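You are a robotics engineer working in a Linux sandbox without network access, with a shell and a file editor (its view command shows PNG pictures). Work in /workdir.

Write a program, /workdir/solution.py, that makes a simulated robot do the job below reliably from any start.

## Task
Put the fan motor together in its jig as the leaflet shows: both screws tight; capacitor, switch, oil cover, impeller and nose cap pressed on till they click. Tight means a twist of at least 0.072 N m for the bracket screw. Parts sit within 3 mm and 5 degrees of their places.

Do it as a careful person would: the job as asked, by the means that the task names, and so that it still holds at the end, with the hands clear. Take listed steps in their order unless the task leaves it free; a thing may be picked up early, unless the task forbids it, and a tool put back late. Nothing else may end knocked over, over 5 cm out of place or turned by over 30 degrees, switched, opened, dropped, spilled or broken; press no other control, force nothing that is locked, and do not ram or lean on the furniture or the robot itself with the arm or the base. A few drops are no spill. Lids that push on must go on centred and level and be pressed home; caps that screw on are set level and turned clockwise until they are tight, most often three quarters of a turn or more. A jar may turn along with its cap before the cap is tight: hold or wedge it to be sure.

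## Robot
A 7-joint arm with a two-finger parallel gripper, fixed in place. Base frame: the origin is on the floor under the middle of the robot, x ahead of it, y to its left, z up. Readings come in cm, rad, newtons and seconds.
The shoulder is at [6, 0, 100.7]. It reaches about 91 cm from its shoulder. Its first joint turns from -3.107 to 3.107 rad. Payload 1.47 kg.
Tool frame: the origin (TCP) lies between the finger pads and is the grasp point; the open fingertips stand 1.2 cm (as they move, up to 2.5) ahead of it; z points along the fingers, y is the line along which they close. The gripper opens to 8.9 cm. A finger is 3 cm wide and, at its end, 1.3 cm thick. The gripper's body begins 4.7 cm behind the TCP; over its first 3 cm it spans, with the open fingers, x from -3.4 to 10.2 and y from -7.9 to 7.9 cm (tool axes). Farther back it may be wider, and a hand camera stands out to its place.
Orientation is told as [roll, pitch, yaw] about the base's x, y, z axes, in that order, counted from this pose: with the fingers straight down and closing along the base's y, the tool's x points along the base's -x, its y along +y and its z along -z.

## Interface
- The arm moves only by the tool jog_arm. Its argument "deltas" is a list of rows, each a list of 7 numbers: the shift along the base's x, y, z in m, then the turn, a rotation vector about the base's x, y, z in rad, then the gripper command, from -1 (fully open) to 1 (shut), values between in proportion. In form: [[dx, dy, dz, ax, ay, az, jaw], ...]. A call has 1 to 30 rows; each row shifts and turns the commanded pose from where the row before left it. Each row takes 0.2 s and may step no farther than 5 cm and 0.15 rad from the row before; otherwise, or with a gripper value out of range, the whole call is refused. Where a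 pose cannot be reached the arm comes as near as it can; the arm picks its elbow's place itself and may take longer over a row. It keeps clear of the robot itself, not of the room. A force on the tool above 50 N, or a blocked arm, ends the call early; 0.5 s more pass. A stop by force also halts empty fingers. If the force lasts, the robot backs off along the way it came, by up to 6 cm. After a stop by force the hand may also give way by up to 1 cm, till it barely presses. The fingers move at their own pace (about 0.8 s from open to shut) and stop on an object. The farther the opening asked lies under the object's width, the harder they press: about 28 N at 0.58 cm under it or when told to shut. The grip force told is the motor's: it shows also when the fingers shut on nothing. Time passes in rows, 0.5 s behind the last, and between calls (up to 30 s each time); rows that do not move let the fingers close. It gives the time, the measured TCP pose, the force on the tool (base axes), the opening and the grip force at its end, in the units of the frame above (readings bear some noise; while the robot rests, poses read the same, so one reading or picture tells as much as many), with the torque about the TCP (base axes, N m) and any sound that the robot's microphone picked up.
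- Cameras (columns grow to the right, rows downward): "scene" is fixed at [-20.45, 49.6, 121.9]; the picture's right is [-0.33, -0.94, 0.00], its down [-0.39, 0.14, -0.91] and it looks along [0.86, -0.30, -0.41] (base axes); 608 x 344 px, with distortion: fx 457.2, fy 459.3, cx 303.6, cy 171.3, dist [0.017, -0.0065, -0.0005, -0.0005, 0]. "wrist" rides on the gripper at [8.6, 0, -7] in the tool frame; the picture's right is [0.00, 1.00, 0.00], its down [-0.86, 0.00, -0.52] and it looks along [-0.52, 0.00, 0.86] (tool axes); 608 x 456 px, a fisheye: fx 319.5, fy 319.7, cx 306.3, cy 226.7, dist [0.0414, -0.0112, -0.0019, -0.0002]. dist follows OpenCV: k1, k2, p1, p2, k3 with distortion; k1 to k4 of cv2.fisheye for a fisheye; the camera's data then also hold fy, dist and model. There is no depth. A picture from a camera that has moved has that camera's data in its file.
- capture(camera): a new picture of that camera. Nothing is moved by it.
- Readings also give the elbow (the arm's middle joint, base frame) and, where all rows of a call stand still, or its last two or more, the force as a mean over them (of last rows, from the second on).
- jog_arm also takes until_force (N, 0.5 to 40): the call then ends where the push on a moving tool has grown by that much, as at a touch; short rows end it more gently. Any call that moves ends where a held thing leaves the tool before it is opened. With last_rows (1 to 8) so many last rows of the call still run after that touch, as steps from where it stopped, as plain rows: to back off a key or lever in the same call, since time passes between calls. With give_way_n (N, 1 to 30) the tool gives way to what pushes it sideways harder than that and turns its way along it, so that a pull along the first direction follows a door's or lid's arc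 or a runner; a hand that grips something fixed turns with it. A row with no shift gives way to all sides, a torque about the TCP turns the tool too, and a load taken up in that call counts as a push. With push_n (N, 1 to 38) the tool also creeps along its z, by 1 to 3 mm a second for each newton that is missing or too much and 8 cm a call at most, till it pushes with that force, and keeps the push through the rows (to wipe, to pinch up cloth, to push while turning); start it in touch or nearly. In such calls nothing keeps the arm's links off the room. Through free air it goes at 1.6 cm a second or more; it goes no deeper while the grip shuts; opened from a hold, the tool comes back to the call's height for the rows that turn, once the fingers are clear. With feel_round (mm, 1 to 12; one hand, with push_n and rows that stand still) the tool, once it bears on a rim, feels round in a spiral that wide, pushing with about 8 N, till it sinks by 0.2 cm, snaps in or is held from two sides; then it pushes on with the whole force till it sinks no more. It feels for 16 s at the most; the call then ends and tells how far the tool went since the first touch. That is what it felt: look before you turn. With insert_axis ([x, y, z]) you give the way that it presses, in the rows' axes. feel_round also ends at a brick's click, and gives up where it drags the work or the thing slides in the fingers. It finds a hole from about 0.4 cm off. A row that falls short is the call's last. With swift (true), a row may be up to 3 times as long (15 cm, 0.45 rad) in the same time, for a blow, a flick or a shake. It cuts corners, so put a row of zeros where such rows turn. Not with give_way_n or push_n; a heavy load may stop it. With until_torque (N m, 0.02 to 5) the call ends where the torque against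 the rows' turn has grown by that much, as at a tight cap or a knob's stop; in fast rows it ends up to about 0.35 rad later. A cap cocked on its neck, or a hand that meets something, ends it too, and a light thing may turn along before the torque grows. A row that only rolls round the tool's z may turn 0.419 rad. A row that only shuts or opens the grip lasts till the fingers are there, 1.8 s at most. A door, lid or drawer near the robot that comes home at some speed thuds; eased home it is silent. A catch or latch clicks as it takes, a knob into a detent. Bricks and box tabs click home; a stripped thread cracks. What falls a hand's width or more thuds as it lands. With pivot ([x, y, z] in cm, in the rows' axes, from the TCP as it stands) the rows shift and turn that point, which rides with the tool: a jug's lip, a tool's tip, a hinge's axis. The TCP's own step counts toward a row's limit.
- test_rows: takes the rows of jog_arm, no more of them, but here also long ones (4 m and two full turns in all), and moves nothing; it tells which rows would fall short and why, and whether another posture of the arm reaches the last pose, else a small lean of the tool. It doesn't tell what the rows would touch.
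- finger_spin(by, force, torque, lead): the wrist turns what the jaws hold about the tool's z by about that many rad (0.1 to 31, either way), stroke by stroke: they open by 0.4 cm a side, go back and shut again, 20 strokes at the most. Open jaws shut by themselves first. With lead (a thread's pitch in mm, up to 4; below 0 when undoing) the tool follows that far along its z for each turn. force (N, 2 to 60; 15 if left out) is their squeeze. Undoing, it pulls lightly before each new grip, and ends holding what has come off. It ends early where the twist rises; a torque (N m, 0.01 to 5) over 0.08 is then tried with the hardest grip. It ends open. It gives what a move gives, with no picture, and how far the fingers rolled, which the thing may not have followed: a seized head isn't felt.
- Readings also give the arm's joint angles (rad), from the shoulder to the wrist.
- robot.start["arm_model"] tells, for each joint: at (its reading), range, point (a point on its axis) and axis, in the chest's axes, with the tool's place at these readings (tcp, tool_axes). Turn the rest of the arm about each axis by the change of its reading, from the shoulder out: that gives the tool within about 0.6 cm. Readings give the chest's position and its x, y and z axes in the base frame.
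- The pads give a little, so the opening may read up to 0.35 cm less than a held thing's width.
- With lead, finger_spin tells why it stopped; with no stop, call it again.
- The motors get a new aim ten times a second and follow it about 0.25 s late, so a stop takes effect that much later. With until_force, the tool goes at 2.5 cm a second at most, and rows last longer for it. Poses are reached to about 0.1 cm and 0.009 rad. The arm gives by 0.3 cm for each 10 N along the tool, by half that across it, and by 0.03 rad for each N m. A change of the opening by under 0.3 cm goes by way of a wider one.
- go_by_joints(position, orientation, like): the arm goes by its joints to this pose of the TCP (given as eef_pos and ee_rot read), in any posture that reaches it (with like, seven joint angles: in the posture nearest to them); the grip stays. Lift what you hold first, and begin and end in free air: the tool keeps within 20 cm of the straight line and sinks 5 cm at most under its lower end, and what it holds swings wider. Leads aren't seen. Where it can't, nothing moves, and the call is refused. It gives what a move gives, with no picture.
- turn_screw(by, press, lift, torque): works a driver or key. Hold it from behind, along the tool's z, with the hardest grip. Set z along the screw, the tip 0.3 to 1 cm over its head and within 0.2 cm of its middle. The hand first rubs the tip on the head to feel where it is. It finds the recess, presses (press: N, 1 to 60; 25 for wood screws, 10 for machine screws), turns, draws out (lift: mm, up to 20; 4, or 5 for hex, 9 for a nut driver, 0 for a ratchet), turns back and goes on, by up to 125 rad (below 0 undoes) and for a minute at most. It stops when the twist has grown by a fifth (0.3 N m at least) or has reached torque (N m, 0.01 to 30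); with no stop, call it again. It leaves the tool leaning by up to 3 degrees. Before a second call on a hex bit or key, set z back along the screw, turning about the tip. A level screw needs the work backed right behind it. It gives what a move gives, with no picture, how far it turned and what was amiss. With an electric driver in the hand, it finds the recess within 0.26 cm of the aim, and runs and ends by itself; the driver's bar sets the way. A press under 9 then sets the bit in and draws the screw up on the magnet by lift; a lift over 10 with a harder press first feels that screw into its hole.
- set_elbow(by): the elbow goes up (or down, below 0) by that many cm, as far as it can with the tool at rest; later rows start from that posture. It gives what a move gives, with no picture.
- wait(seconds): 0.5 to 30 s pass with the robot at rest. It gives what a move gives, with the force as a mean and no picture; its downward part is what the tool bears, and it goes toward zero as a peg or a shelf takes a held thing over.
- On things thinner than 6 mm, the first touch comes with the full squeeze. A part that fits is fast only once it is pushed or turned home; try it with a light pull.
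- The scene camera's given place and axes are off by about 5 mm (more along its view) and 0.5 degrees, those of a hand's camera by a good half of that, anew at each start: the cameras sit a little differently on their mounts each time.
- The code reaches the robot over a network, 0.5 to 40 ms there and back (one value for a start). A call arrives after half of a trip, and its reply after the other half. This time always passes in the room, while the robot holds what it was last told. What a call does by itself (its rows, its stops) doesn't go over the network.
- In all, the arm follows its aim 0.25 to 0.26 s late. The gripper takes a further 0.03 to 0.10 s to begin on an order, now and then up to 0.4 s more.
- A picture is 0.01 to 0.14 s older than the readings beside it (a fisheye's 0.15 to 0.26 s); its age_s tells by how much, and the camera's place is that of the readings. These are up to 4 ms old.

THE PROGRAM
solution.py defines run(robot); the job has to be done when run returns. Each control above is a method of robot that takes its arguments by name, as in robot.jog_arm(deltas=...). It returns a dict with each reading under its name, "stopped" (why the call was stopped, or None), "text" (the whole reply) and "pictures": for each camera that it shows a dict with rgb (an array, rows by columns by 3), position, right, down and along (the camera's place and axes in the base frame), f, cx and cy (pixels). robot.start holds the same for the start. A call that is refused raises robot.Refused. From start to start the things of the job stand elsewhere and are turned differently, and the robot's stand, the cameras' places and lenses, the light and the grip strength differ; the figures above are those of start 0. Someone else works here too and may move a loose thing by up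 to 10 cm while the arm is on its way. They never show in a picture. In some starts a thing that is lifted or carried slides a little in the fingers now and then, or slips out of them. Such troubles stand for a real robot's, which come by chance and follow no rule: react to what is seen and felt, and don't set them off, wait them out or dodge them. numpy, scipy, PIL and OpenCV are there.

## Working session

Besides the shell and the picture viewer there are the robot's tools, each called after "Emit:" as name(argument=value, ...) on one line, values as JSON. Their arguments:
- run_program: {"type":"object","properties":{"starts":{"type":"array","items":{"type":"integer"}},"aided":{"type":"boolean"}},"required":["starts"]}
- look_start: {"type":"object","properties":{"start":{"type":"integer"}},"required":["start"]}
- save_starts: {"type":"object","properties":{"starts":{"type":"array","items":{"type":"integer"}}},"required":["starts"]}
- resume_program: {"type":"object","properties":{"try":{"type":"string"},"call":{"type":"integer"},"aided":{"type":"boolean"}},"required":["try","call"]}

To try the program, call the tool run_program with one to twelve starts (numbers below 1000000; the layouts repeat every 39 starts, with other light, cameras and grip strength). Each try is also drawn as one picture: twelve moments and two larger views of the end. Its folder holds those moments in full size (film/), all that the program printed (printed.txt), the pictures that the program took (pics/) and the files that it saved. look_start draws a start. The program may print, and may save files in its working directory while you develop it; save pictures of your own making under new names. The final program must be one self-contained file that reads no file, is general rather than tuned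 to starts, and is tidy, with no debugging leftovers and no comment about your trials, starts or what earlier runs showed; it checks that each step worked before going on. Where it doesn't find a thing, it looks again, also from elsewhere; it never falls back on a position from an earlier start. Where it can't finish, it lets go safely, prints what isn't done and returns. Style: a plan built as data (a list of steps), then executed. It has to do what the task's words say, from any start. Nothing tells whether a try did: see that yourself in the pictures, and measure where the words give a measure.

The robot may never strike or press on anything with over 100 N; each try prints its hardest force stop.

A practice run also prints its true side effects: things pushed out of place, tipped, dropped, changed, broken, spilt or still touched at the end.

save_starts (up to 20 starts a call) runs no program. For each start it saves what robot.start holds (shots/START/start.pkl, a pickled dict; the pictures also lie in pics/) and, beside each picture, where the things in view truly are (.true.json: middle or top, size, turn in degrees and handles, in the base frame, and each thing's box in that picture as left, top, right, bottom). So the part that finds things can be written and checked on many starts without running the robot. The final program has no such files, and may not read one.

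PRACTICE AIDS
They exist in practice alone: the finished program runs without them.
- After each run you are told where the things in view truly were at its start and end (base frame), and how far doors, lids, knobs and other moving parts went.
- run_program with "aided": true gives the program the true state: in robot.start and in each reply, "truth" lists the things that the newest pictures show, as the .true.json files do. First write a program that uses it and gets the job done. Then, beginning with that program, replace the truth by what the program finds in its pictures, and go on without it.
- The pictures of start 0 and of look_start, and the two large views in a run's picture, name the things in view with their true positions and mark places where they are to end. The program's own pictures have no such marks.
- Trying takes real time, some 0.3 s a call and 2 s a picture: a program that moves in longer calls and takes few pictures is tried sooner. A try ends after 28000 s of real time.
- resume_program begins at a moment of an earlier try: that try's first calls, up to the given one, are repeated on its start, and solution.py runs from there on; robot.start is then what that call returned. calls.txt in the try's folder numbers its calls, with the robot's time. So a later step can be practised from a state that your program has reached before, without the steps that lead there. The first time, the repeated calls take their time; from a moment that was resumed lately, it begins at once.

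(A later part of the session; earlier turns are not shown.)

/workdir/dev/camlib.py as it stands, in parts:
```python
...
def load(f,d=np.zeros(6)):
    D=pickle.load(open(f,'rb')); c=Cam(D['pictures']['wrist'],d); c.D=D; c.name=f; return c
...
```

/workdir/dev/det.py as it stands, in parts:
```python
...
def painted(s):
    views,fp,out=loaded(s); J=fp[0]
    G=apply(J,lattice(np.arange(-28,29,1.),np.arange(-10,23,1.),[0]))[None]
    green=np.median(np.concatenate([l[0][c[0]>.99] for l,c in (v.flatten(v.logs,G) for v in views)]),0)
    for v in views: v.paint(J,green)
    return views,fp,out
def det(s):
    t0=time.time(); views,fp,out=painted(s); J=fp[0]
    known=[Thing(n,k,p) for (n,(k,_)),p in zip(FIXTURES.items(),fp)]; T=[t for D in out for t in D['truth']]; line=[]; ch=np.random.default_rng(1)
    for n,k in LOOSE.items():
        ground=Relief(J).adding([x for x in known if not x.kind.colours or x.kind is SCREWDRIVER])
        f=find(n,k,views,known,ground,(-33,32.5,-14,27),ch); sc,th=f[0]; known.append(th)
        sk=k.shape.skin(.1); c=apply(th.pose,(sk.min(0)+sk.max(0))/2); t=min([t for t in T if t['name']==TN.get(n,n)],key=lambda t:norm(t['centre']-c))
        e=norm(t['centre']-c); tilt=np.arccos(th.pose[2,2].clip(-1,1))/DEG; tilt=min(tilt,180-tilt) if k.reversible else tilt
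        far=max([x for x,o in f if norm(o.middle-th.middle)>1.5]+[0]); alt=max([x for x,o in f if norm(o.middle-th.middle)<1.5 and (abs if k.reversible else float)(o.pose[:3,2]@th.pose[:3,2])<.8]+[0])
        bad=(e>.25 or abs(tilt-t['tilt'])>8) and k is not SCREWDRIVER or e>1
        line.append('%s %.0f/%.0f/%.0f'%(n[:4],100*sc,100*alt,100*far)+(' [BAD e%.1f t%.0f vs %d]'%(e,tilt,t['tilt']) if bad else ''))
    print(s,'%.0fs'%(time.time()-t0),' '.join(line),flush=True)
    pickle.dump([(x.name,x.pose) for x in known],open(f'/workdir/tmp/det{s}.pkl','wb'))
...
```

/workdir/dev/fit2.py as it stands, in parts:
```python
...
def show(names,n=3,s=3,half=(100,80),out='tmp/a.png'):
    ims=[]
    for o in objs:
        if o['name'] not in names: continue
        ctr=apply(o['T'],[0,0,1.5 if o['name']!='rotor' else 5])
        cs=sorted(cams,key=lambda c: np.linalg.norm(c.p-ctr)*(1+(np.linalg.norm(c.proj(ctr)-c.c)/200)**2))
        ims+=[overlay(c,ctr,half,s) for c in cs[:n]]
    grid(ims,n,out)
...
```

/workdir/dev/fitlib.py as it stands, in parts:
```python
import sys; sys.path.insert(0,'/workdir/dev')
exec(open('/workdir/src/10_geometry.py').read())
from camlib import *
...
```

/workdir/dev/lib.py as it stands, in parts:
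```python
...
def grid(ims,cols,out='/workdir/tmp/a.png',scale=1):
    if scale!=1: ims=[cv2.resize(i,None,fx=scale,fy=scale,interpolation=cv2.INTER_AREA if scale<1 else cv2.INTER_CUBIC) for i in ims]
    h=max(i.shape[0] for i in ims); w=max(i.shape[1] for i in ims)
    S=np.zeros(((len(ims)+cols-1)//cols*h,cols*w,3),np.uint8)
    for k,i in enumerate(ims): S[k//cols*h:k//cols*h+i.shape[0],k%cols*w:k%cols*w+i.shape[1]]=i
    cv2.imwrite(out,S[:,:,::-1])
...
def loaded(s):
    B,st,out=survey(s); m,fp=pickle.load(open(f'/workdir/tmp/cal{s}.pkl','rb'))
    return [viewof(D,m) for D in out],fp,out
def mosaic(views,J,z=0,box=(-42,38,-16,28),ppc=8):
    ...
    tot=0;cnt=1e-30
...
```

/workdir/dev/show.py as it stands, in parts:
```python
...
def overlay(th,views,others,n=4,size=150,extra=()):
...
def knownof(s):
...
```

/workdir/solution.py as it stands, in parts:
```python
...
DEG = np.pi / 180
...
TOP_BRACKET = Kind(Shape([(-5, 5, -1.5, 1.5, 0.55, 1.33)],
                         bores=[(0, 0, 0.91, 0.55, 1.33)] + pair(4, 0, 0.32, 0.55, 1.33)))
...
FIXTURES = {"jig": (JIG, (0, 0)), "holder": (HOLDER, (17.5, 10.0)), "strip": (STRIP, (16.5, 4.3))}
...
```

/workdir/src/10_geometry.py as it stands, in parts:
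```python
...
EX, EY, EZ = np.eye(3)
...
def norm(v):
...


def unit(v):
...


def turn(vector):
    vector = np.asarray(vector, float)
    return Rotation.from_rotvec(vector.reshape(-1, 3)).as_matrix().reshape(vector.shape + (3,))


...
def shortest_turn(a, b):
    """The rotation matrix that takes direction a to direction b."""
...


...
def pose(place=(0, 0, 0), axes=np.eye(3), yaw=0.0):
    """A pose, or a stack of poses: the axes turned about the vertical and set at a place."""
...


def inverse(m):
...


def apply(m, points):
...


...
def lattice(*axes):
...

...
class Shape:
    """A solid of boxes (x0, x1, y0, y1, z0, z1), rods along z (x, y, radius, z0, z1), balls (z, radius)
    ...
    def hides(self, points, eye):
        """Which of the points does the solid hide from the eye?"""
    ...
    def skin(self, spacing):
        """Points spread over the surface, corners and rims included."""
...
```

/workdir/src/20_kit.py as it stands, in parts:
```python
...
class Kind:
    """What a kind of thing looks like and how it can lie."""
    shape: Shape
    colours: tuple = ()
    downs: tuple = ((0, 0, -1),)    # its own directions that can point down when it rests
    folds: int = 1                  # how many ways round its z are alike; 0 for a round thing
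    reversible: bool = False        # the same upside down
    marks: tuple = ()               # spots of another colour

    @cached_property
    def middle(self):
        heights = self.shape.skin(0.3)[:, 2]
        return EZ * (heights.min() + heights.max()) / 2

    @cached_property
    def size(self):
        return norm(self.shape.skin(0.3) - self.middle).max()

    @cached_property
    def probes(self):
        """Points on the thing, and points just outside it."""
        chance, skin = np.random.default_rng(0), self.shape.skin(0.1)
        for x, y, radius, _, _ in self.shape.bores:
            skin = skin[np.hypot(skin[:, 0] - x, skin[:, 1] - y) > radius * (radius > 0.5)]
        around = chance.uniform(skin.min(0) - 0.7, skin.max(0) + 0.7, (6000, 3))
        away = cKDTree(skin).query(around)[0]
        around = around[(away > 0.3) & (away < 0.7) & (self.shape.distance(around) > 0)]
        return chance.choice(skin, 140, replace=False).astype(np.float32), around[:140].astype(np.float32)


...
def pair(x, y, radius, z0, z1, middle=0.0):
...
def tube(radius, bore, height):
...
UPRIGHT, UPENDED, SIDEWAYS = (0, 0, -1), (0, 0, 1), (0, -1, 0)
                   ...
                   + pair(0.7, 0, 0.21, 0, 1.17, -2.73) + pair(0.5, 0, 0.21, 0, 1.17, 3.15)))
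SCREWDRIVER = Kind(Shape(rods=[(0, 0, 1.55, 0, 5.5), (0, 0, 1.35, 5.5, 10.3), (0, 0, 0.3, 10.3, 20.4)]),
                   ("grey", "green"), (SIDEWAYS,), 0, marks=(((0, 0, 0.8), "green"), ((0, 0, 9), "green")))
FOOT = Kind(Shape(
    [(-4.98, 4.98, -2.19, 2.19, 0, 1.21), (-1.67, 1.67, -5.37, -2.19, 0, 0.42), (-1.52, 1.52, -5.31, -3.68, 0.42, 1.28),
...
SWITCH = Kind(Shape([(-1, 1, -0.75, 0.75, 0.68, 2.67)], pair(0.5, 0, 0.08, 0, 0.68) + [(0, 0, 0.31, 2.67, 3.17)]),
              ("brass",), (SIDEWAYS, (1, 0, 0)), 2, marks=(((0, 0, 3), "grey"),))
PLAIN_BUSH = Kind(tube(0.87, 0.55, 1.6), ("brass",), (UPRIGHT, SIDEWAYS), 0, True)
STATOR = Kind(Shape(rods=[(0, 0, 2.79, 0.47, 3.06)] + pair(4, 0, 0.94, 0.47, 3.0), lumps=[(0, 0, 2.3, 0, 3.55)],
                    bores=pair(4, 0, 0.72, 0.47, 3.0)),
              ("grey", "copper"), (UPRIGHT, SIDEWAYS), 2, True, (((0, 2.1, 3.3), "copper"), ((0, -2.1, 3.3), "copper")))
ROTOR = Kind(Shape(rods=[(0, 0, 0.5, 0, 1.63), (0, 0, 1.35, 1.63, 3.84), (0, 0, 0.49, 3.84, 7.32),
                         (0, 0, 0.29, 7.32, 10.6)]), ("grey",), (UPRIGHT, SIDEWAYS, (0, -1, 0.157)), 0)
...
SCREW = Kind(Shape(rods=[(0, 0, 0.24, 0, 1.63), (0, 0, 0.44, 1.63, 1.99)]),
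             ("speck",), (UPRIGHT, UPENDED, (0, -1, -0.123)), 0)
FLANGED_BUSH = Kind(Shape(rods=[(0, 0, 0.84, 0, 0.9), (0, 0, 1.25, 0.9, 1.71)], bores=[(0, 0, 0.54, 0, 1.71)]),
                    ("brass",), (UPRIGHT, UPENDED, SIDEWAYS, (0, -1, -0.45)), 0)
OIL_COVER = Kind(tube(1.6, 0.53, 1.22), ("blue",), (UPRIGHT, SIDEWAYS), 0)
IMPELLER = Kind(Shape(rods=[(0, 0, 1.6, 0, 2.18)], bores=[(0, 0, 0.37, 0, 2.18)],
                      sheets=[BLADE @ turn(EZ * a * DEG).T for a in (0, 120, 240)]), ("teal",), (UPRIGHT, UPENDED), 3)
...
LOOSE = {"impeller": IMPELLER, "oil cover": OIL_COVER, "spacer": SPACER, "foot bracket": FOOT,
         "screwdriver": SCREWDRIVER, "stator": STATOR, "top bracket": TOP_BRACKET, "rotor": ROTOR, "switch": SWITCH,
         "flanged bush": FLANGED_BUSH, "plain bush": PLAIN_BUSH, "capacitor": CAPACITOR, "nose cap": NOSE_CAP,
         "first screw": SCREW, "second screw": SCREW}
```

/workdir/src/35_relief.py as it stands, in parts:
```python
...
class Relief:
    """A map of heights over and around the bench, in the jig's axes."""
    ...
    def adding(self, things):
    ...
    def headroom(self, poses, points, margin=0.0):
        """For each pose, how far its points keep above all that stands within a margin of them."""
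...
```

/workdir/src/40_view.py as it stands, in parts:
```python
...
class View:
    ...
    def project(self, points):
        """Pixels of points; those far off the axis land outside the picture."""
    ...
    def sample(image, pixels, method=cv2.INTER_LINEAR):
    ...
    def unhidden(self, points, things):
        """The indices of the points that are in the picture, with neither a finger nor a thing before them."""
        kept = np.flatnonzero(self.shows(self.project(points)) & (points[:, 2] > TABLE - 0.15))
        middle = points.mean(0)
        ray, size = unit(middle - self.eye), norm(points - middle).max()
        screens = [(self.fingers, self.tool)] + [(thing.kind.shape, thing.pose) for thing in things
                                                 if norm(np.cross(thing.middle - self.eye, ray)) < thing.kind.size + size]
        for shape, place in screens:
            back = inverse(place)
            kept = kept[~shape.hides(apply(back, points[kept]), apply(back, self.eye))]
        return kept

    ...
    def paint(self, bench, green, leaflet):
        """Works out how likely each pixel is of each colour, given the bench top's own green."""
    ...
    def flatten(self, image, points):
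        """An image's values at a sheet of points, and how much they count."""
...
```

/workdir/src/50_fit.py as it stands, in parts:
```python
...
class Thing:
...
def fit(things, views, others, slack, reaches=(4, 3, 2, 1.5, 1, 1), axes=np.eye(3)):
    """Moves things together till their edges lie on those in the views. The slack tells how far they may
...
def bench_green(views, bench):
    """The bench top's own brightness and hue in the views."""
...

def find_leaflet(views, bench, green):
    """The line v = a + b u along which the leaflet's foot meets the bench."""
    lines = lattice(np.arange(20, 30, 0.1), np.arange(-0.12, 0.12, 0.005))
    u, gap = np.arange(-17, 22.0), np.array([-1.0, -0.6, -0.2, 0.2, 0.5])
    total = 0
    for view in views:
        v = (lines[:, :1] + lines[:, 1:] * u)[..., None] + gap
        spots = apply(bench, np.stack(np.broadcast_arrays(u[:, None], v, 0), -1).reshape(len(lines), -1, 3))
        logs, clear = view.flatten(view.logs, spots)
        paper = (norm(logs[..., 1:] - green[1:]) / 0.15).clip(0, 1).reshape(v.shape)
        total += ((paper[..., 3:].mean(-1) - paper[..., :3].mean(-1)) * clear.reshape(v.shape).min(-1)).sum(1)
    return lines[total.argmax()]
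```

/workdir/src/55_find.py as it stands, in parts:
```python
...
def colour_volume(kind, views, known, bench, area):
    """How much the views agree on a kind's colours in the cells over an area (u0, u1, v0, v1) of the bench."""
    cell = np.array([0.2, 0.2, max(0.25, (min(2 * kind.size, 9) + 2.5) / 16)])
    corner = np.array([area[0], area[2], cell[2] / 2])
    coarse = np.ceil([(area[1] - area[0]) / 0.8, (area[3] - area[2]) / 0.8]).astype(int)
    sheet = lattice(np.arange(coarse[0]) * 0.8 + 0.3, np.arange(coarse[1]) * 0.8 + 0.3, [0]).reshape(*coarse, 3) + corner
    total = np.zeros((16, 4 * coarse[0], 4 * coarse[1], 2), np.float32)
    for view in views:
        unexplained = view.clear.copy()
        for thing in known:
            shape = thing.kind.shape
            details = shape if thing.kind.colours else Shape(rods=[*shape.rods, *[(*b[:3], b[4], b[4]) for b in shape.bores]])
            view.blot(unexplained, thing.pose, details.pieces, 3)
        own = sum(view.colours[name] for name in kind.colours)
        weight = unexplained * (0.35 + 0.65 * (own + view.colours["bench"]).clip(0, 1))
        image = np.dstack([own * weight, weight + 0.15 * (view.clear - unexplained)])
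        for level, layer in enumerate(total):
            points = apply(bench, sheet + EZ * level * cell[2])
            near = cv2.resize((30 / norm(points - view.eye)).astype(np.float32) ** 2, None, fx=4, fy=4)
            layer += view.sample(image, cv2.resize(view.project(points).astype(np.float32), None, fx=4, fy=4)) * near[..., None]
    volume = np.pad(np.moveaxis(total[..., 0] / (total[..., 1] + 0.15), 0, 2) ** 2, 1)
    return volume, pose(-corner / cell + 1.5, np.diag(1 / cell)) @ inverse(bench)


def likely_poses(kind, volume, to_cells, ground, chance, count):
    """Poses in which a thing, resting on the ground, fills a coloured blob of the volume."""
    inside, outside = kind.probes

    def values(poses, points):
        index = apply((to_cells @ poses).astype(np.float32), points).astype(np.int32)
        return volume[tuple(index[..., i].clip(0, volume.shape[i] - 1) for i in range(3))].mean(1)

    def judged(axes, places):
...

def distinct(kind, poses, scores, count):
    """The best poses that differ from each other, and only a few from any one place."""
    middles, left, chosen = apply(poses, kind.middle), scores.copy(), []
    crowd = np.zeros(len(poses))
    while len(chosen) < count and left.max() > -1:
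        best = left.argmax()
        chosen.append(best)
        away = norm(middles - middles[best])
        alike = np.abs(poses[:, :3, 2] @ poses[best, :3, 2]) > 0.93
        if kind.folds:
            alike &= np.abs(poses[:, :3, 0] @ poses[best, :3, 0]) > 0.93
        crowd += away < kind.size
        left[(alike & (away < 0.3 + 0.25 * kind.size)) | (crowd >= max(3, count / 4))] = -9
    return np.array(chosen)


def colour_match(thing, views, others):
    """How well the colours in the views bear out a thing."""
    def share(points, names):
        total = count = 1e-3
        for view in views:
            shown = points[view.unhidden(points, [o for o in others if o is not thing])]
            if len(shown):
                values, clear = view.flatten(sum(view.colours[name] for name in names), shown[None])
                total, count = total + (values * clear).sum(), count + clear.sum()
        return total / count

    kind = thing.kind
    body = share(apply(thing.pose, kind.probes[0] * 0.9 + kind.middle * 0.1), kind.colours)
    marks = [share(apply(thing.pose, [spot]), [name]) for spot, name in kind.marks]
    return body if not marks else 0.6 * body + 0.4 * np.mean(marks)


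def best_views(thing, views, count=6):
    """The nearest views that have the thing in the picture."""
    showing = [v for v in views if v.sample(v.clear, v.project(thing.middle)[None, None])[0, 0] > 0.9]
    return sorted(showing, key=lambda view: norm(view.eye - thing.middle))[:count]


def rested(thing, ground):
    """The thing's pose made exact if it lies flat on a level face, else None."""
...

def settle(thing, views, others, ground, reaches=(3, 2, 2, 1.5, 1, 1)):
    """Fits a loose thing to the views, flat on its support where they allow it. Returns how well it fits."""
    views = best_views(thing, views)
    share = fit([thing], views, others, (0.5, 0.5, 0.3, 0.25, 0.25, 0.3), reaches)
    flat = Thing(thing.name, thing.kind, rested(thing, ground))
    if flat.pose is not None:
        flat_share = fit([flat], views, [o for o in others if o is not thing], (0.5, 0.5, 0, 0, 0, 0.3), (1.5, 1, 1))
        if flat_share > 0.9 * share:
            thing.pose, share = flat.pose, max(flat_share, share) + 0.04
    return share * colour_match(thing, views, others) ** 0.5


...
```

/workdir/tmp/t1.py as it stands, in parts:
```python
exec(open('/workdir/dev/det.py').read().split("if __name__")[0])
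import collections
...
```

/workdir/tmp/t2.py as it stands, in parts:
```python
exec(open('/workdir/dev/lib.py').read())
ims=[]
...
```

View /workdir/tmp/a.png

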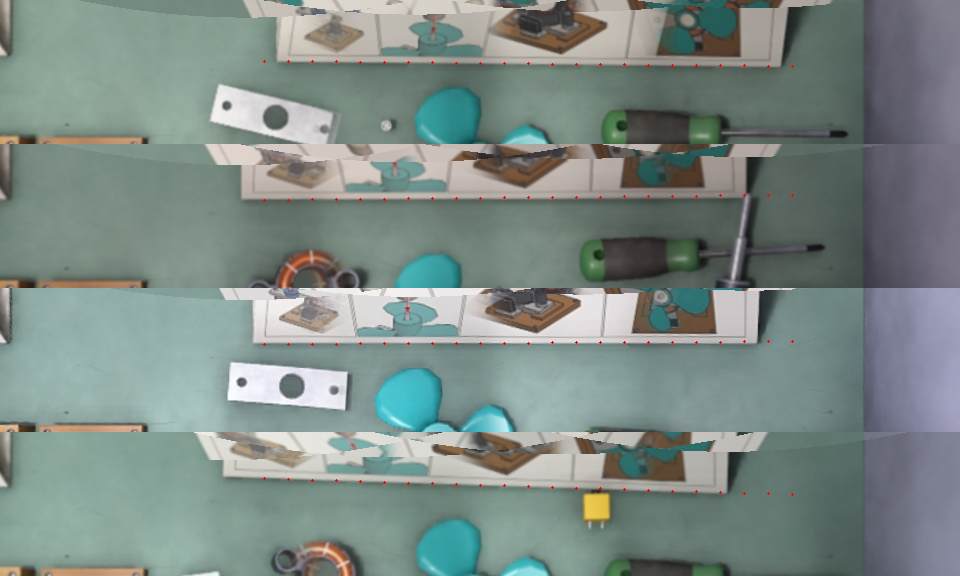

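```bash
cd /workdir; python - <<'EOF'
p='src/50_fit.py'; s=open(p).read()
s=s[:s.index('def find_leaflet')]+'''def find_leaflet(views, bench, green):
    """The line v = a + b u along which the leaflet's foot meets the bench."""
    u, v = np.arange(-17, 22.0), np.arange(16, 34, 0.1)
    spots, rise = apply(bench, lattice(u, v, [0])).reshape(len(u), len(v), 3), 0
    for view in views:
        logs, clear = view.flatten(view.logs, spots)
        paper = (norm(logs[..., 1:] - green[1:]) / 0.15).clip(0, 1)
        rise += sum(np.roll(paper, -k, 1) - np.roll(paper, k, 1) for k in (1, 3, 5)) * np.roll(clear, -5, 1) * clear
    lines = lattice(np.arange(20, 30, 0.1), np.arange(-0.12, 0.12, 0.005))
    rows = ((lines[:, :1] + lines[:, 1:] * u - v[0]) / 0.1).round().astype(int)
    return lines[rise[np.arange(len(u)), rows].sum(1).argmax()]
'''
open(p,'w').write(s)

p='src/10_geometry.py'; s=open(p).read()
s=s.replace('''def turn(vector):''','''def cross(a, b):
    a, b = np.asarray(a), np.asarray(b)
    return a[..., [1, 2, 0]] * b[..., [2, 0, 1]] - a[..., [2, 0, 1]] * b[..., [1, 2, 0]]


def turn(vector):''').replace('np.cross','cross')
open(p,'w').write(s)
for p in ('src/30_arm.py','src/40_view.py','src/50_fit.py'):
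    s=open(p).read().replace('np.cross','cross'); open(p,'w').write(s)

p='src/20_kit.py'; s=open(p).read()
s=s.replace("bores=pair(4, 0, 0.72, 0.47, 3.0)),","bores=pair(4, 0, 0.72, 0.47, 3.0) + [(0, 0, 1.5, 0.3, 3.25)]),")
s=s.replace('''    downs: tuple = ((0, 0, -1),)    # its own directions that can point down when it rests
''','''    downs: tuple = ((0, 0, -1),)    # its own directions that can point down when it rests, the commonest first
''')
open(p,'w').write(s)

p='src/55_find.py'; s=open(p).read()
a=s.index('def likely_poses'); b=s.index('def distinct')
s=s[:a]+'''def likely_poses(kind, volume, to_cells, ground, chance, count, usual):
    """Poses in which a thing fills a coloured blob of the volume, resting in its usual way or in any way."""
    inside, outside = kind.probes

    def values(poses, points):
        index = apply((to_cells @ poses).astype(np.float32), points).astype(np.int32)
        return volume[tuple(index[..., i].clip(0, volume.shape[i] - 1) for i in range(3))].mean(1)

    def judged(axes, places):
        poses = pose(places - axes @ kind.middle, axes)
        poses[:, 2, 3] -= ground.headroom(poses, inside * 0.9 + kind.middle * 0.1) - 0.04 * kind.size
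        return poses, values(poses, inside) - 0.8 * values(poses, outside)

    draws = 2500 if usual else 6000
    weights = volume.ravel() ** 3
    cells = np.flatnonzero(weights >= 1e-3 * weights.max())
    weights = weights[cells].astype(float) + 1e-12
    cells = np.transpose(np.unravel_index(chance.choice(cells, draws, p=weights / weights.sum()), volume.shape))
    rests = np.array([shortest_turn(down, -EZ) for down in kind.downs[:1 if usual else None]])
    leans = chance.normal(0, 0.4, (draws, 3)) * (chance.random((draws, 1)) < 0.25 * (not usual))
    axes = turn(np.outer(chance.uniform(0, 2 * np.pi, draws), EZ) + leans) @ rests[chance.integers(len(rests), size=draws)]
    offsets = (axes @ (chance.choice(inside, draws) - kind.middle)[..., None])[..., 0]
    poses, scores = judged(axes, apply(inverse(to_cells), cells + 0.5) - offsets * chance.random((draws, 1)) ** 0.3)
    for spread, keep in ((1, 60), (0.7, 40), (0.5, 30), (0.3, 20), (0.2, 20)):
        best = distinct(kind, poses, scores, keep)
        poses, scores, brood = poses[best], scores[best], np.repeat(poses[best], 24, 0)
        twists = chance.normal(0, 0.25 * spread, (len(brood), 3))
        twists[::1 if usual else 2, :2] = 0
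        shifts = chance.normal(0, spread * (0.15 + 0.08 * kind.size), (len(brood), 3))
        young, their = judged(turn(twists) @ brood[:, :3, :3], apply(brood, kind.middle) + shifts)
        poses, scores = np.r_[poses, young], np.r_[scores, their]
    best = distinct(kind, poses, scores, count)
    return poses[best][scores[best] > 0.4 * scores.max()]


'''+s[b:]
a=s.index('def colour_match'); b=s.index('def best_views')
s=s[:a]+'''def colour_match(thing, views, others):
    """How well the views show a thing's colours on it, and other colours round it."""
    kind, others = thing.kind, [other for other in others if other is not thing]
    inside, outside = kind.probes
    spots = np.r_[inside[:70] * 0.9 + kind.middle * 0.1, outside, np.reshape([spot for spot, _ in kind.marks], (-1, 3))]
    group = np.r_[[0] * 70, [1] * len(outside), 2 + np.arange(len(kind.marks))].astype(int)
    total, count = np.zeros(group.max() + 1), np.full(group.max() + 1, 1e-3)
    for view in views:
        eye = apply(inverse(thing.pose), view.eye)
        free = ~kind.shape.hides(spots + 2 * kind.size * unit(spots - eye), eye)
        shown = view.unhidden(apply(thing.pose, spots), others)
        shown = shown[free[shown] | (group[shown] != 1)]
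        if len(shown):
            pixels = view.project(apply(thing.pose, spots[shown]))[None]
            own = sum(view.sample(view.colours[name], pixels)[0] for name in kind.colours)
            marked = [view.sample(view.colours[name], pixels)[0] for _, name in kind.marks]
            counts = view.sample(view.clear, pixels)[0]
            np.add.at(total, group[shown], np.choose(group[shown], [own, own, *marked]) * counts)
            np.add.at(count, group[shown], counts)
    body, around, *marks = total / count
    return (0.6 * body + 0.4 * np.mean(marks or body)) * (1 - 0.8 * around)


'''+s[b:]
a=s.index('def settle')
s=s[:a]+'''def settle(thing, views, others, ground, reaches=(3, 2, 2, 1.5, 1, 1), level=False):
    """Fits a loose thing to the views, flat on its support where they allow it. Returns how well it fits."""
    views, others = best_views(thing, views), [other for other in others if other is not thing]
    share = fit([thing], views, others, (0.5, 0.5, 0.3, 0, 0, 0.3) if level else (0.5, 0.5, 0.3, 0.25, 0.25, 0.3), reaches)
    flat = Thing(thing.name, thing.kind, rested(thing, ground))
    if flat.pose is not None:
        flat_share = fit([flat], views, others, (0.5, 0.5, 0, 0, 0, 0.3), (1.5, 1, 1))
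        if flat_share > 0.9 * share:
            thing.pose, share = flat.pose, max(flat_share, share) + 0.04
    kind = thing.kind
    sunk = ground.headroom(thing.pose, kind.probes[0] * 0.7 + kind.middle * 0.3)
    odd = kind.downs[0] == UPRIGHT and not kind.reversible and thing.pose[2, 2] < -0.5
    return share * colour_match(thing, views, others) * (1 if -0.3 < sunk < 0.4 + 0.3 * kind.size else 0.5) * (1 - 0.15 * odd)


def find(name, kind, views, known, ground, area, chance):
    """The candidates for a thing in an area of the bench, the best first, with how well they fit."""
    volume, to_cells = colour_volume(kind, views, known, ground.bench, area)
    found = []
    for usual, count in ((True, 3), (False, 5)):
        for place in likely_poses(kind, volume, to_cells, ground, chance, count * (2 if kind is SCREW else 1), usual):
            variants = [0 * EZ]
            if kind.folds == 1:
                variants.append(np.pi * EZ)
            elif not kind.reversible and not (usual and kind.downs[0] == UPRIGHT):
                variants.append(np.pi * EY)
            if kind is SWITCH:
                variants += [np.pi / 2 * EY, -np.pi / 2 * EY]
            for variant in variants:
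                thing = Thing(name, kind, place @ pose(kind.middle, turn(variant)) @ pose(-kind.middle))
                found.append((settle(thing, views, known, ground, level=usual), thing))
    return sorted(found, key=lambda entry: -entry[0])
'''
s=s.replace('''        image = np.dstack([own * weight, weight + 0.15 * (view.clear - unexplained)])
''','''        if "grey" in kind.colours or kind is SCREW:
            weight *= 1 - 0.7 * view.beyond
        image = np.dstack([own * weight, weight + 0.15 * (view.clear - unexplained)])
''')
open(p,'w').write(s)
p='dev/det.py'; s=open(p).read()
a=s.index("    G=apply(J,lattice"); b=s.index("def det")
s=s[:a]+'''    green=bench_green(views,J); leaf=find_leaflet(views,J,green)
    for v in views: v.paint(J,green,leaf)
    return views,fp,out,leaf
'''+s[b:]
s=s.replace("views,fp,out=painted(s)","views,fp,out,leaf=painted(s)").replace("(-33,32.5,-14,27)","(-33,32.5,-14,leaf[0]+1)").replace("or e>1","or e>(1.7 if k is IMPELLER else 1)").replace("and k is not SCREWDRIVER or e>(","and k not in (SCREWDRIVER,IMPELLER) or e>(")
open(p,'w').write(s)
EOF
cat > dev/par.sh <<'EOF'
#!/bin/bash
# usage: par.sh script args...  (two processes)
s=$1; shift; export OMP_NUM_THREADS=1 OPENBLAS_NUM_THREADS=1
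printf "%s\n" "$@" | xargs -P2 -n1 python $s
EOF
chmod +x dev/par.sh; dev/par.sh dev/det.py 0 1 2 3 4 6 10 13 16 18 20 22 29 33 37
```

```text
0 50s impe 44/6/4 oil  60/48/8 spac 57/28/0 foot 51/0/8 scre 25/1/15 stat 38/11/6 top  59/54/28 roto 48/4/10 swit 46/26/15 flan 69/26/16 plai 70/7/0 capa 49/30/8 nose 55/26/0 firs 48/27/38 seco 37/26/26
1 53s impe 64/6/2 oil  63/52/8 spac 62/34/0 foot 62/0/9 scre 22/3/12 stat 38/13/9 top  70/58/11 roto 31/9/10 swit 44/27/13 flan 67/24/18 plai 66/30/0 capa 52/40/7 nose 60/26/5 firs 48/22/43 seco 42/25/27
2 63s impe 62/7/3 oil  68/56/9 spac 62/35/0 foot 56/0/13 scre 23/2/10 stat 29/13/12 top  68/55/11 roto 46/4/11 swit 44/27/14 flan 71/27/15 plai 67/18/0 capa 48/24/8 nose 54/24/0 firs 35/21/33 seco 36/28/34 [BAD e24.8 t83 vs 0]
3 62s impe 63/6/3 oil  55/43/6 spac 58/34/0 foot 50/0/7 scre 12/0/9 [BAD e43.0 t90 vs 0] stat 31/0/7 top  12/0/8 [BAD e30.3 t0 vs 0] roto 7/1/7 [BAD e16.1 t99 vs 0] swit 45/29/16 flan 68/25/17 plai 68/0/0 capa 9/9/7 [BAD e20.0 t180 vs 90] nose 6/5/6 [BAD e29.0 t90 vs 0] firs 43/27/26 seco 26/23/26 [BAD e6.4 t83 vs 0]
4 66s impe 64/7/5 oil  72/58/10 spac 65/6/0 foot 56/0/8 scre 19/1/12 stat 27/0/4 top  66/37/8 roto 12/2/10 [BAD e13.6 t52 vs 83] swit 46/29/18 flan 62/27/17 plai 66/32/0 capa 13/12/8 [BAD e12.5 t23 vs 90] nose 61/26/10 firs 42/22/36 seco 36/0/29
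6 67s impe 64/7/3 oil  63/51/9 spac 60/41/0 foot 60/0/8 scre 24/2/12 stat 39/13/6 top  63/49/24 roto 42/2/11 swit 23/20/12 [BAD e0.3 t90 vs 76] flan 66/26/16 plai 70/27/0 capa 44/24/9 [BAD e0.7 t90 vs 90] nose 43/17/0 firs 36/22/30 seco 32/20/31
10 65s impe 62/6/6 oil  58/46/10 spac 56/35/0 foot 62/0/13 scre 16/1/12 stat 37/0/15 top  65/54/13 roto 35/0/15 swit 41/27/14 flan 68/29/14 plai 70/9/0 capa 45/26/9 [BAD e0.7 t90 vs 90] nose 58/28/0 firs 47/26/34 seco 33/22/26
13 65s impe 61/7/7 oil  65/52/10 spac 60/0/0 foot 60/0/5 scre 25/3/11 stat 36/0/10 top  68/55/28 roto 33/0/12 swit 48/25/15 flan 67/28/15 plai 69/29/0 capa 53/23/10 nose 60/24/0 firs 45/28/36 seco 36/21/28
16 66s impe 59/6/2 oil  55/46/9 spac 47/32/0 foot 56/0/7 scre 18/2/11 stat 32/0/6 top  51/43/20 roto 28/5/13 swit 20/19/15 [BAD e0.3 t60 vs 66] flan 64/25/15 plai 60/19/0 capa 50/34/7 nose 59/34/0 firs 44/24/40 seco 40/16/25
18 67s impe 66/7/5 oil  62/47/14 spac 66/31/0 foot 62/0/5 scre 25/3/12 stat 30/14/6 top  70/58/27 roto 44/5/16 swit 44/20/16 flan 66/29/18 plai 68/23/0 capa 45/23/8 [BAD e0.6 t90 vs 90] nose 66/32/6 firs 33/24/32 seco 35/20/31
20 57s impe 60/7/3 oil  56/46/13 spac 60/34/0 foot 60/0/11 scre 24/2/14 stat 41/0/8 top  69/57/9 roto 36/0/15 swit 50/28/14 flan 70/27/16 plai 68/23/0 capa 53/24/9 nose 58/29/0 firs 41/27/39 seco 40/25/26
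22 58s impe 64/7/7 oil  66/55/11 spac 69/0/0 foot 59/0/9 scre 11/1/10 [BAD e29.4 t90 vs 0] stat 43/14/7 top  9/8/7 [BAD e37.2 t0 vs 0] roto 41/5/8 swit 16/15/16 [BAD e16.5 t90 vs 30] flan 24/21/14 [BAD e16.6 t0 vs 0] plai 69/9/0 capa 12/11/10 [BAD e28.0 t90 vs 90] nose 58/37/12 firs 47/29/47 seco 47/24/27
29 53s impe 63/7/3 oil  63/52/9 spac 60/31/0 foot 58/0/9 scre 21/2/9 stat 28/10/8 top  67/55/29 roto 41/5/12 swit 31/26/15 flan 69/27/15 plai 66/23/8 capa 38/31/9 [BAD e0.1 t90 vs 101] nose 57/29/0 firs 47/25/38 seco 38/21/30
33 55s impe 58/7/2 oil  60/49/8 spac 51/29/0 foot 52/0/7 scre 27/1/9 stat 36/0/12 top  57/35/22 roto 35/3/13 swit 27/27/14 flan 61/24/17 plai 65/0/0 capa 24/19/8 [BAD e0.3 t90 vs 90] nose 59/17/0 [BAD e0.3 t0 vs 0] firs 41/24/35 seco 34/17/25
37 57s impe 61/6/3 oil  62/50/6 spac 62/33/0 foot 56/0/7 scre 21/1/15 stat 26/11/5 top  67/57/26 roto 36/1/11 swit 38/29/14 flan 66/26/18 plai 64/39/0 capa 23/23/10 [BAD e0.7 t147 vs 41] nose 56/23/0 firs 43/24/42 seco 44/21/25
```

```bash
cd /workdir; cat > tmp/t3.py <<'EOF'
exec(open('/workdir/dev/show.py').read().split("if __name__")[0])
ims=[]
for s in (3,22):
    views,fp,out,leaf=painted(s); J=fp[0]; known=knownof(s)
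    ims.append(mosaic(views,J,box=(-33,32.5,-14,27),ppc=8))
    vol,_=colour_volume(TOP_BRACKET,views,known[:7],J,(-33,32.5,-14,27))
    im=cv2.resize((vol.max(2).T[::-1]*255).clip(0,255).astype(np.uint8),ims[-1].shape[1::-1]); ims.append(np.dstack([im]*3))
grid(ims,2)
EOF
python tmp/t3.py
```

```text
Traceback (most recent call last):
  File "/workdir/tmp/t3.py", line 1, in <module>
    exec(open('/workdir/dev/show.py').read().split("if __name__")[0])
    ~~~~^^^^^^^^^^^^^^^^^^^^^^^^^^^^^^^^^^^^^^^^^^^^^^^^^^^^^^^^^^^^^
  File "<string>", line 1
    exec(open('/workdir/dev/det.py').read().split("
                                                  ^
SyntaxError: unterminated string literal (detected at line 1)
```

View /workdir/tmp/a.png

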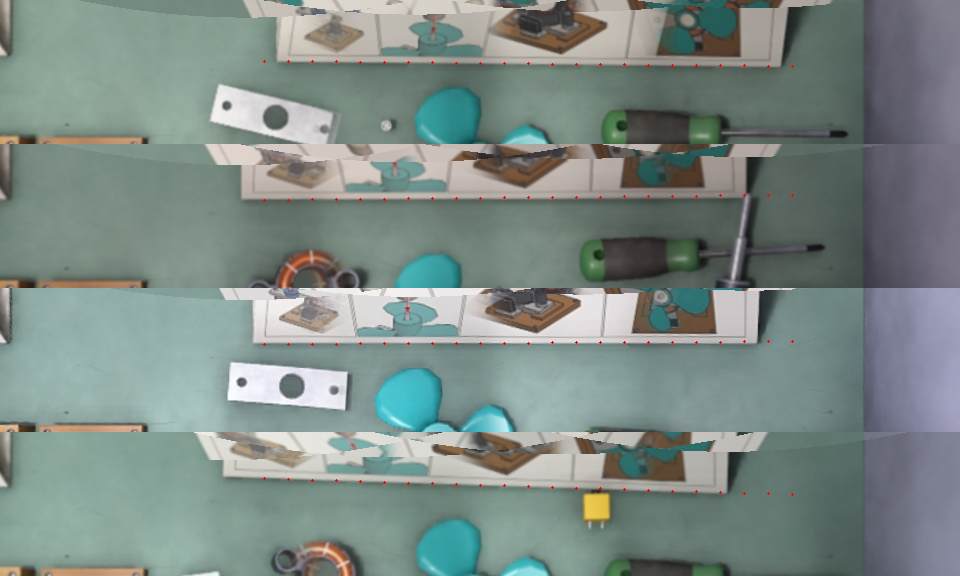

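```bash
cd /workdir; cat >> dev/lib.py <<'EOF'
def use(n): exec(open(f'/workdir/dev/{n}.py').read().rsplit("\nif __name__",1)[0].replace("exec(open('/workdir/dev/lib.py').read())",""),globals())
EOF
sed -i "1s#.*#exec(open('/workdir/dev/lib.py').read())\nuse('det')#" dev/show.py; sed -i "1s#.*#exec(open('/workdir/dev/lib.py').read());use('show')#" tmp/t3.py; python tmp/t3.py
```

```text
(no output)
```

View /workdir/tmp/a.png

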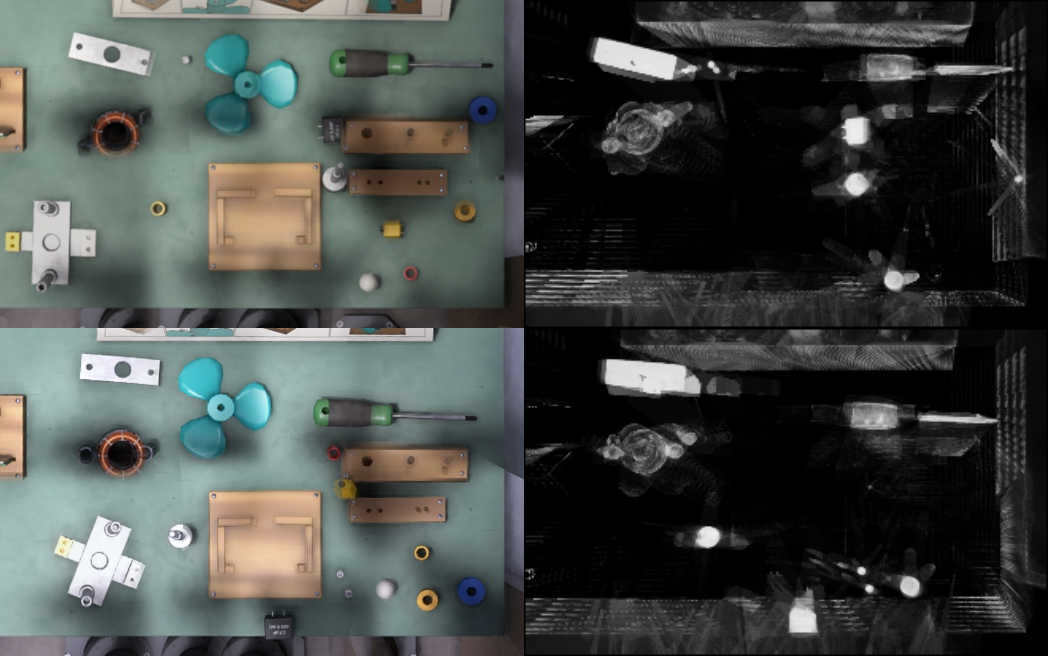

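```bash
cd /workdir; cat > tmp/t3.py <<'EOF'
exec(open('/workdir/dev/lib.py').read());use('show')
views,fp,out=loaded(18); J=fp[0]; known=knownof(18); sd=[t for t in known if t.name=='screwdriver'][0]
F=pose(sd.pose[:3,3],yaw=np.arctan2(sd.pose[1,2],sd.pose[0,2])); print(sd.pose[2,3]-74,sd.pose[2,2])
m=mosaic(views,F,0,box=(-2,23,-3,3),ppc=40)
for x in range(0,22): cv2.line(m,((x+2)*40,0),((x+2)*40,10+10*(x%5==0)),(255,0,0))
for y in range(-2,3): cv2.line(m,(0,(y+3)*40),(15,(y+3)*40),(255,0,0))
print(sorted(glob.glob('runs/00[4-6]*/pics/*wrist.png'))[:12])
grid([m],1)
EOF
python tmp/t3.py; ls tmp/*.png | head -30
```

```text
1.549626499591895 -2.602989042791231e-07
['runs/004_start3/pics/000_wrist.png', 'runs/004_start3/pics/004_wrist.png', 'runs/005_start3/pics/000_wrist.png', 'runs/005_start3/pics/004_wrist.png', 'runs/005_start3/pics/007_wrist.png', 'runs/005_start3/pics/010_wrist.png', 'runs/005_start3/pics/014_wrist.png', 'runs/005_start3/pics/017_wrist.png', 'runs/005_start3/pics/021_wrist.png', 'runs/005_start3/pics/024_wrist.png', 'runs/006_start3/pics/000_wrist.png', 'runs/006_start3/pics/005_wrist.png']
tmp/a.png
tmp/b.png
```

View /workdir/tmp/a.png

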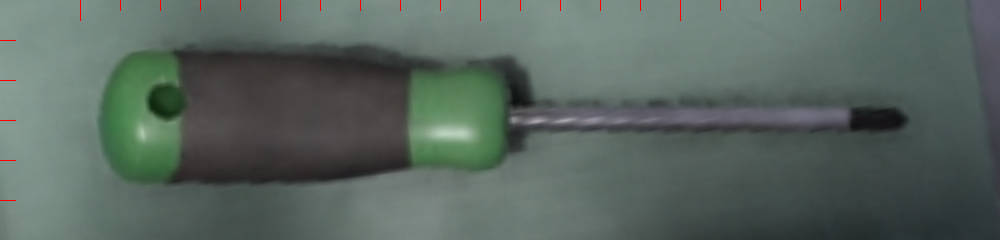

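```bash
cd /workdir; python - <<'EOF'
p='src/20_kit.py'; s=open(p).read()
a=s.index('SCREWDRIVER = Kind'); b=s.index('FOOT = Kind')
s=s[:a]+'''SCREWDRIVER = Kind(Shape(rods=[(0, 0, 1.53, 1.9, 5.4), (0, 0, 1.17, 7.5, 9.8), (0, 0, 0.29, 9.8, 19.4)],
                         lumps=[(0, 0, 1.35, 5.4, 7.5)], balls=[(1.45, 1.5)]),
                   ("grey", "green"), (SIDEWAYS,), 0, marks=(((0, 0, 0.8), "green"), ((0, 0, 8.7), "green")))
'''+s[b:]
s=s.replace('''        heights = self.shape.skin(0.3)[:, 2]
        return EZ * (heights.min() + heights.max()) / 2
''','''        return EZ * self.shape.skin(0.1)[:, 2].mean()
''')
s=s.replace('''"top bracket": TOP_BRACKET, "rotor": ROTOR, "switch": SWITCH,
         "flanged bush": FLANGED_BUSH, "plain bush": PLAIN_BUSH, "capacitor"''','''"top bracket": TOP_BRACKET, "rotor": ROTOR,
         "flanged bush": FLANGED_BUSH, "plain bush": PLAIN_BUSH, "switch": SWITCH, "capacitor"''')
s=s.replace('''OIL_COVER = Kind(tube(1.6, 0.53, 1.22), ("blue",), (UPRIGHT, SIDEWAYS), 0)''','''OIL_COVER = Kind(Shape(rods=[(0, 0, 1.6, 0, 1.22)], bores=[(0, 0, 0.53, 0.85, 1.22), (0, 0, 1.32, 0, 0.85)]),
                 ("blue",), (UPRIGHT, UPENDED, SIDEWAYS), 0)''')
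open(p,'w').write(s)
EOF
cat > tmp/t3.py <<'EOF'
exec(open('/workdir/dev/lib.py').read());use('show')
for s in (18,0,29,16):
  views,fp,out,leaf=painted(s); known=knownof(s); sd=[t for t in known if t.name=='screwdriver'][0]; g=bench_green(views,fp[0])
  v=best_views(sd,views)[0]
  for z in (1.3,4,6.5,9.5,15):
    px=v.project(apply(sd.pose,[0,0,z]))[None,None]; print(s,z,(v.sample(v.logs,px)[0,0]-g).round(2),{k:round(float(v.sample(c,px)[0,0]),2) for k,c in v.colours.items() if v.sample(c,px)[0,0]>.1})
EOF
python tmp/t3.py
```

```text
18 1.3 [-1.29 -0.39 -0.46] {'green': 1.0}
18 4 [-0.35  0.2   0.05] {'grey': 0.75, 'copper': 0.21}
18 6.5 [-0.43  0.2   0.06] {'grey': 0.81, 'copper': 0.16}
18 9.5 [ 0.03 -0.12 -0.2 ] {'green': 0.99}
18 15 [-0.18  0.16  0.16] {'grey': 0.92, 'speck': 0.92}
0 1.3 [-0.53 -0.06 -0.15] {'green': 0.9, 'speck': 0.14}
0 4 [-0.51  0.21  0.05] {'grey': 0.65, 'copper': 0.31}
0 6.5 [-0.72  0.2   0.04] {'grey': 0.6, 'copper': 0.33}
0 9.5 [-0.41 -0.25 -0.3 ] {'green': 1.0}
0 15 [-0.12  0.16  0.18] {'grey': 0.75, 'blue': 0.2, 'speck': 0.78}
29 1.3 [-0.23  0.12 -0.01] {'bench': 0.18, 'grey': 0.63, 'speck': 0.52}
29 4 [-0.34  0.19  0.04] {'grey': 0.73, 'copper': 0.22}
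29 6.5 [-0.46  0.2   0.05] {'grey': 0.75, 'copper': 0.21}
29 9.5 [-0.06 -0.14 -0.22] {'green': 0.99}
29 15 [-0.16  0.16  0.15] {'grey': 0.95, 'speck': 0.95}
16 1.3 [-0.32  0.19  0.05] {'grey': 0.8, 'copper': 0.15, 'speck': 0.5}
16 4 [-0.45  0.2   0.04] {'grey': 0.66, 'copper': 0.28}
16 6.5 [-0.57  0.2   0.05] {'grey': 0.67, 'copper': 0.28}
16 9.5 [-0.45 -0.28 -0.32] {'green': 1.0}
16 15 [-0.27  0.17  0.16] {'grey': 0.92, 'speck': 0.93}
```

```bash
cd /workdir; cat > dev/det.py <<'EOF'
exec(open('/workdir/dev/lib.py').read())
TN={'foot bracket':'motor foot bracket','stator':'wound stator','spacer':'shaft spacer','top bracket':'motor top bracket','first screw':'bracket screw','second screw':'bracket screw','impeller':'fan impeller','capacitor':'run capacitor','switch':'speed switch','screwdriver':'green cross screwdriver'}
def painted(s):
    views,fp,out=loaded(s); J=fp[0]
    green=bench_green(views,J); leaf=find_leaflet(views,J,green)
    for v in views: v.paint(J,green,leaf)
    return views,fp,out,leaf
def judge(th,T):
    k=th.kind; sk=k.shape.skin(.1); c=apply(th.pose,(sk.min(0)+sk.max(0))/2); t=min([t for t in T if t['name']==TN.get(th.name,th.name)],key=lambda t:norm(t['centre']-c))
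    e=norm(t['centre']-c); tilt=np.arccos(th.pose[2,2].clip(-1,1))/DEG; tilt=min(tilt,180-tilt) if k.reversible else tilt
    bad=(e>.25 or abs(tilt-t['tilt'])>8) and k not in (SCREWDRIVER,IMPELLER) or e>(1.7 if k is IMPELLER else 1)
    return ' [BAD e%.1f t%.0f vs %d]'%(e,tilt,t['tilt']) if bad else ''
def det(s):
    t0=time.time(); views,fp,out,leaf=painted(s); J=fp[0]
    known=[Thing(n,k,p) for (n,(k,_)),p in zip(FIXTURES.items(),fp)]; T=[t for D in out for t in D['truth']]; line=[]; ch=np.random.default_rng(1); rivals=[]
    for floor in (.23,0):
      for n,k in LOOSE.items():
        if n in [x.name for x in known]: continue
        ground=Relief(J).adding([x for x in known if not x.kind.colours or x.kind is SCREWDRIVER])
        f=find(n,k,views,known,ground,(-33,32.5,-14,leaf[0]+1),ch); sc,th=f[0]
        if sc<floor: continue
        known.append(th)
        far=max([(x,o) for x,o in f if norm(o.middle-th.middle)>1.5]+[(0,None)],key=lambda e:e[0]); alt=max([x for x,o in f if norm(o.middle-th.middle)<1.5 and (abs if k.reversible else float)(o.pose[:3,2]@th.pose[:3,2])<.8]+[0])
        if n=='second screw': rivals=far[1].pose
        b=judge(th,T)
        if b or not floor or sc<.3 or alt>.88*sc or (far[0]>.6*sc and n!='first screw'): line.append('%s%s %.0f/%.0f/%.0f'%(n[:4],'' if floor else '*',100*sc,100*alt,100*far[0])+b)
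    print(s,'%.0fs'%(time.time()-t0),' '.join(line),flush=True)
    pickle.dump([(x.name,x.pose) for x in known],open(f'/workdir/tmp/det{s}.pkl','wb')); pickle.dump((leaf,rivals),open(f'/workdir/tmp/leaf{s}.pkl','wb'))
if __name__=='__main__':
    for s in sys.argv[1:]: det(int(s))
EOF
dev/par.sh dev/det.py 0 1 2 3 4 6 10 13 16 18 20 22 29 33 37
cat > tmp/t3.py <<'EOF'
exec(open('/workdir/dev/lib.py').read());use('show')
ims=[]
for s in (0,2,3,6,10,13,18,29):
    views,fp,out=loaded(s); known=knownof(s); ims+=overlay(Thing('x',SCREW,pickle.load(open(f'/workdir/tmp/leaf{s}.pkl','rb'))[1]),views,known,2,110)
for s in (0,2,3,6,10,13,18,29):
    views,fp,out=loaded(s); known=knownof(s); ims+=overlay([t for t in known if t.name=='second screw'][0],views,known,2,110)
grid(ims,8)
EOF
python tmp/t3.py
```

```text
1 70s roto 29/13/10 scre* 22/3/6
0 71s scre 24/4/13 seco 37/26/26
2 71s scre 27/5/7 stat 29/12/6 firs 36/29/35 [BAD e26.6 t83 vs 0] seco 35/0/33
3 75s capa 49/48/11 [BAD e0.6 t90 vs 90] seco 27/24/26 [BAD e7.5 t83 vs 0] scre* 10/9/5 [BAD e9.7 t90 vs 0]
4 71s roto 30/14/10 seco 36/0/31 scre* 22/5/6 stat* 26/0/3
6 74s seco 30/26/24 [BAD e30.2 t83 vs 81] scre* 23/4/7 swit* 26/24/0 [BAD e0.1 t91 vs 76]
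13 56s scre 25/2/8 seco 36/20/30
10 64s seco 33/20/24 scre* 12/3/12
16 62s scre* 9/6/4 [BAD e1.9 t96 vs 1] roto* 18/9/12 [BAD e0.3 t79 vs 86]
18 65s stat 27/13/9 seco 33/0/30 scre* 20/4/11
20 57s scre 26/8/9 stat 29/13/5 seco 39/24/26
22 59s swit 25/19/5 capa 42/38/10 seco 47/24/29 scre* 21/4/9
29 62s swit 32/31/6 capa 47/45/9 seco 38/21/28 scre* 13/5/6 [BAD e1.8 t89 vs 0]
33 59s swit 28/27/0 seco 34/15/26 scre* 24/7/7
37 56s scre 24/4/8 stat 26/10/7 seco 42/20/27 capa* 34/23/10
```

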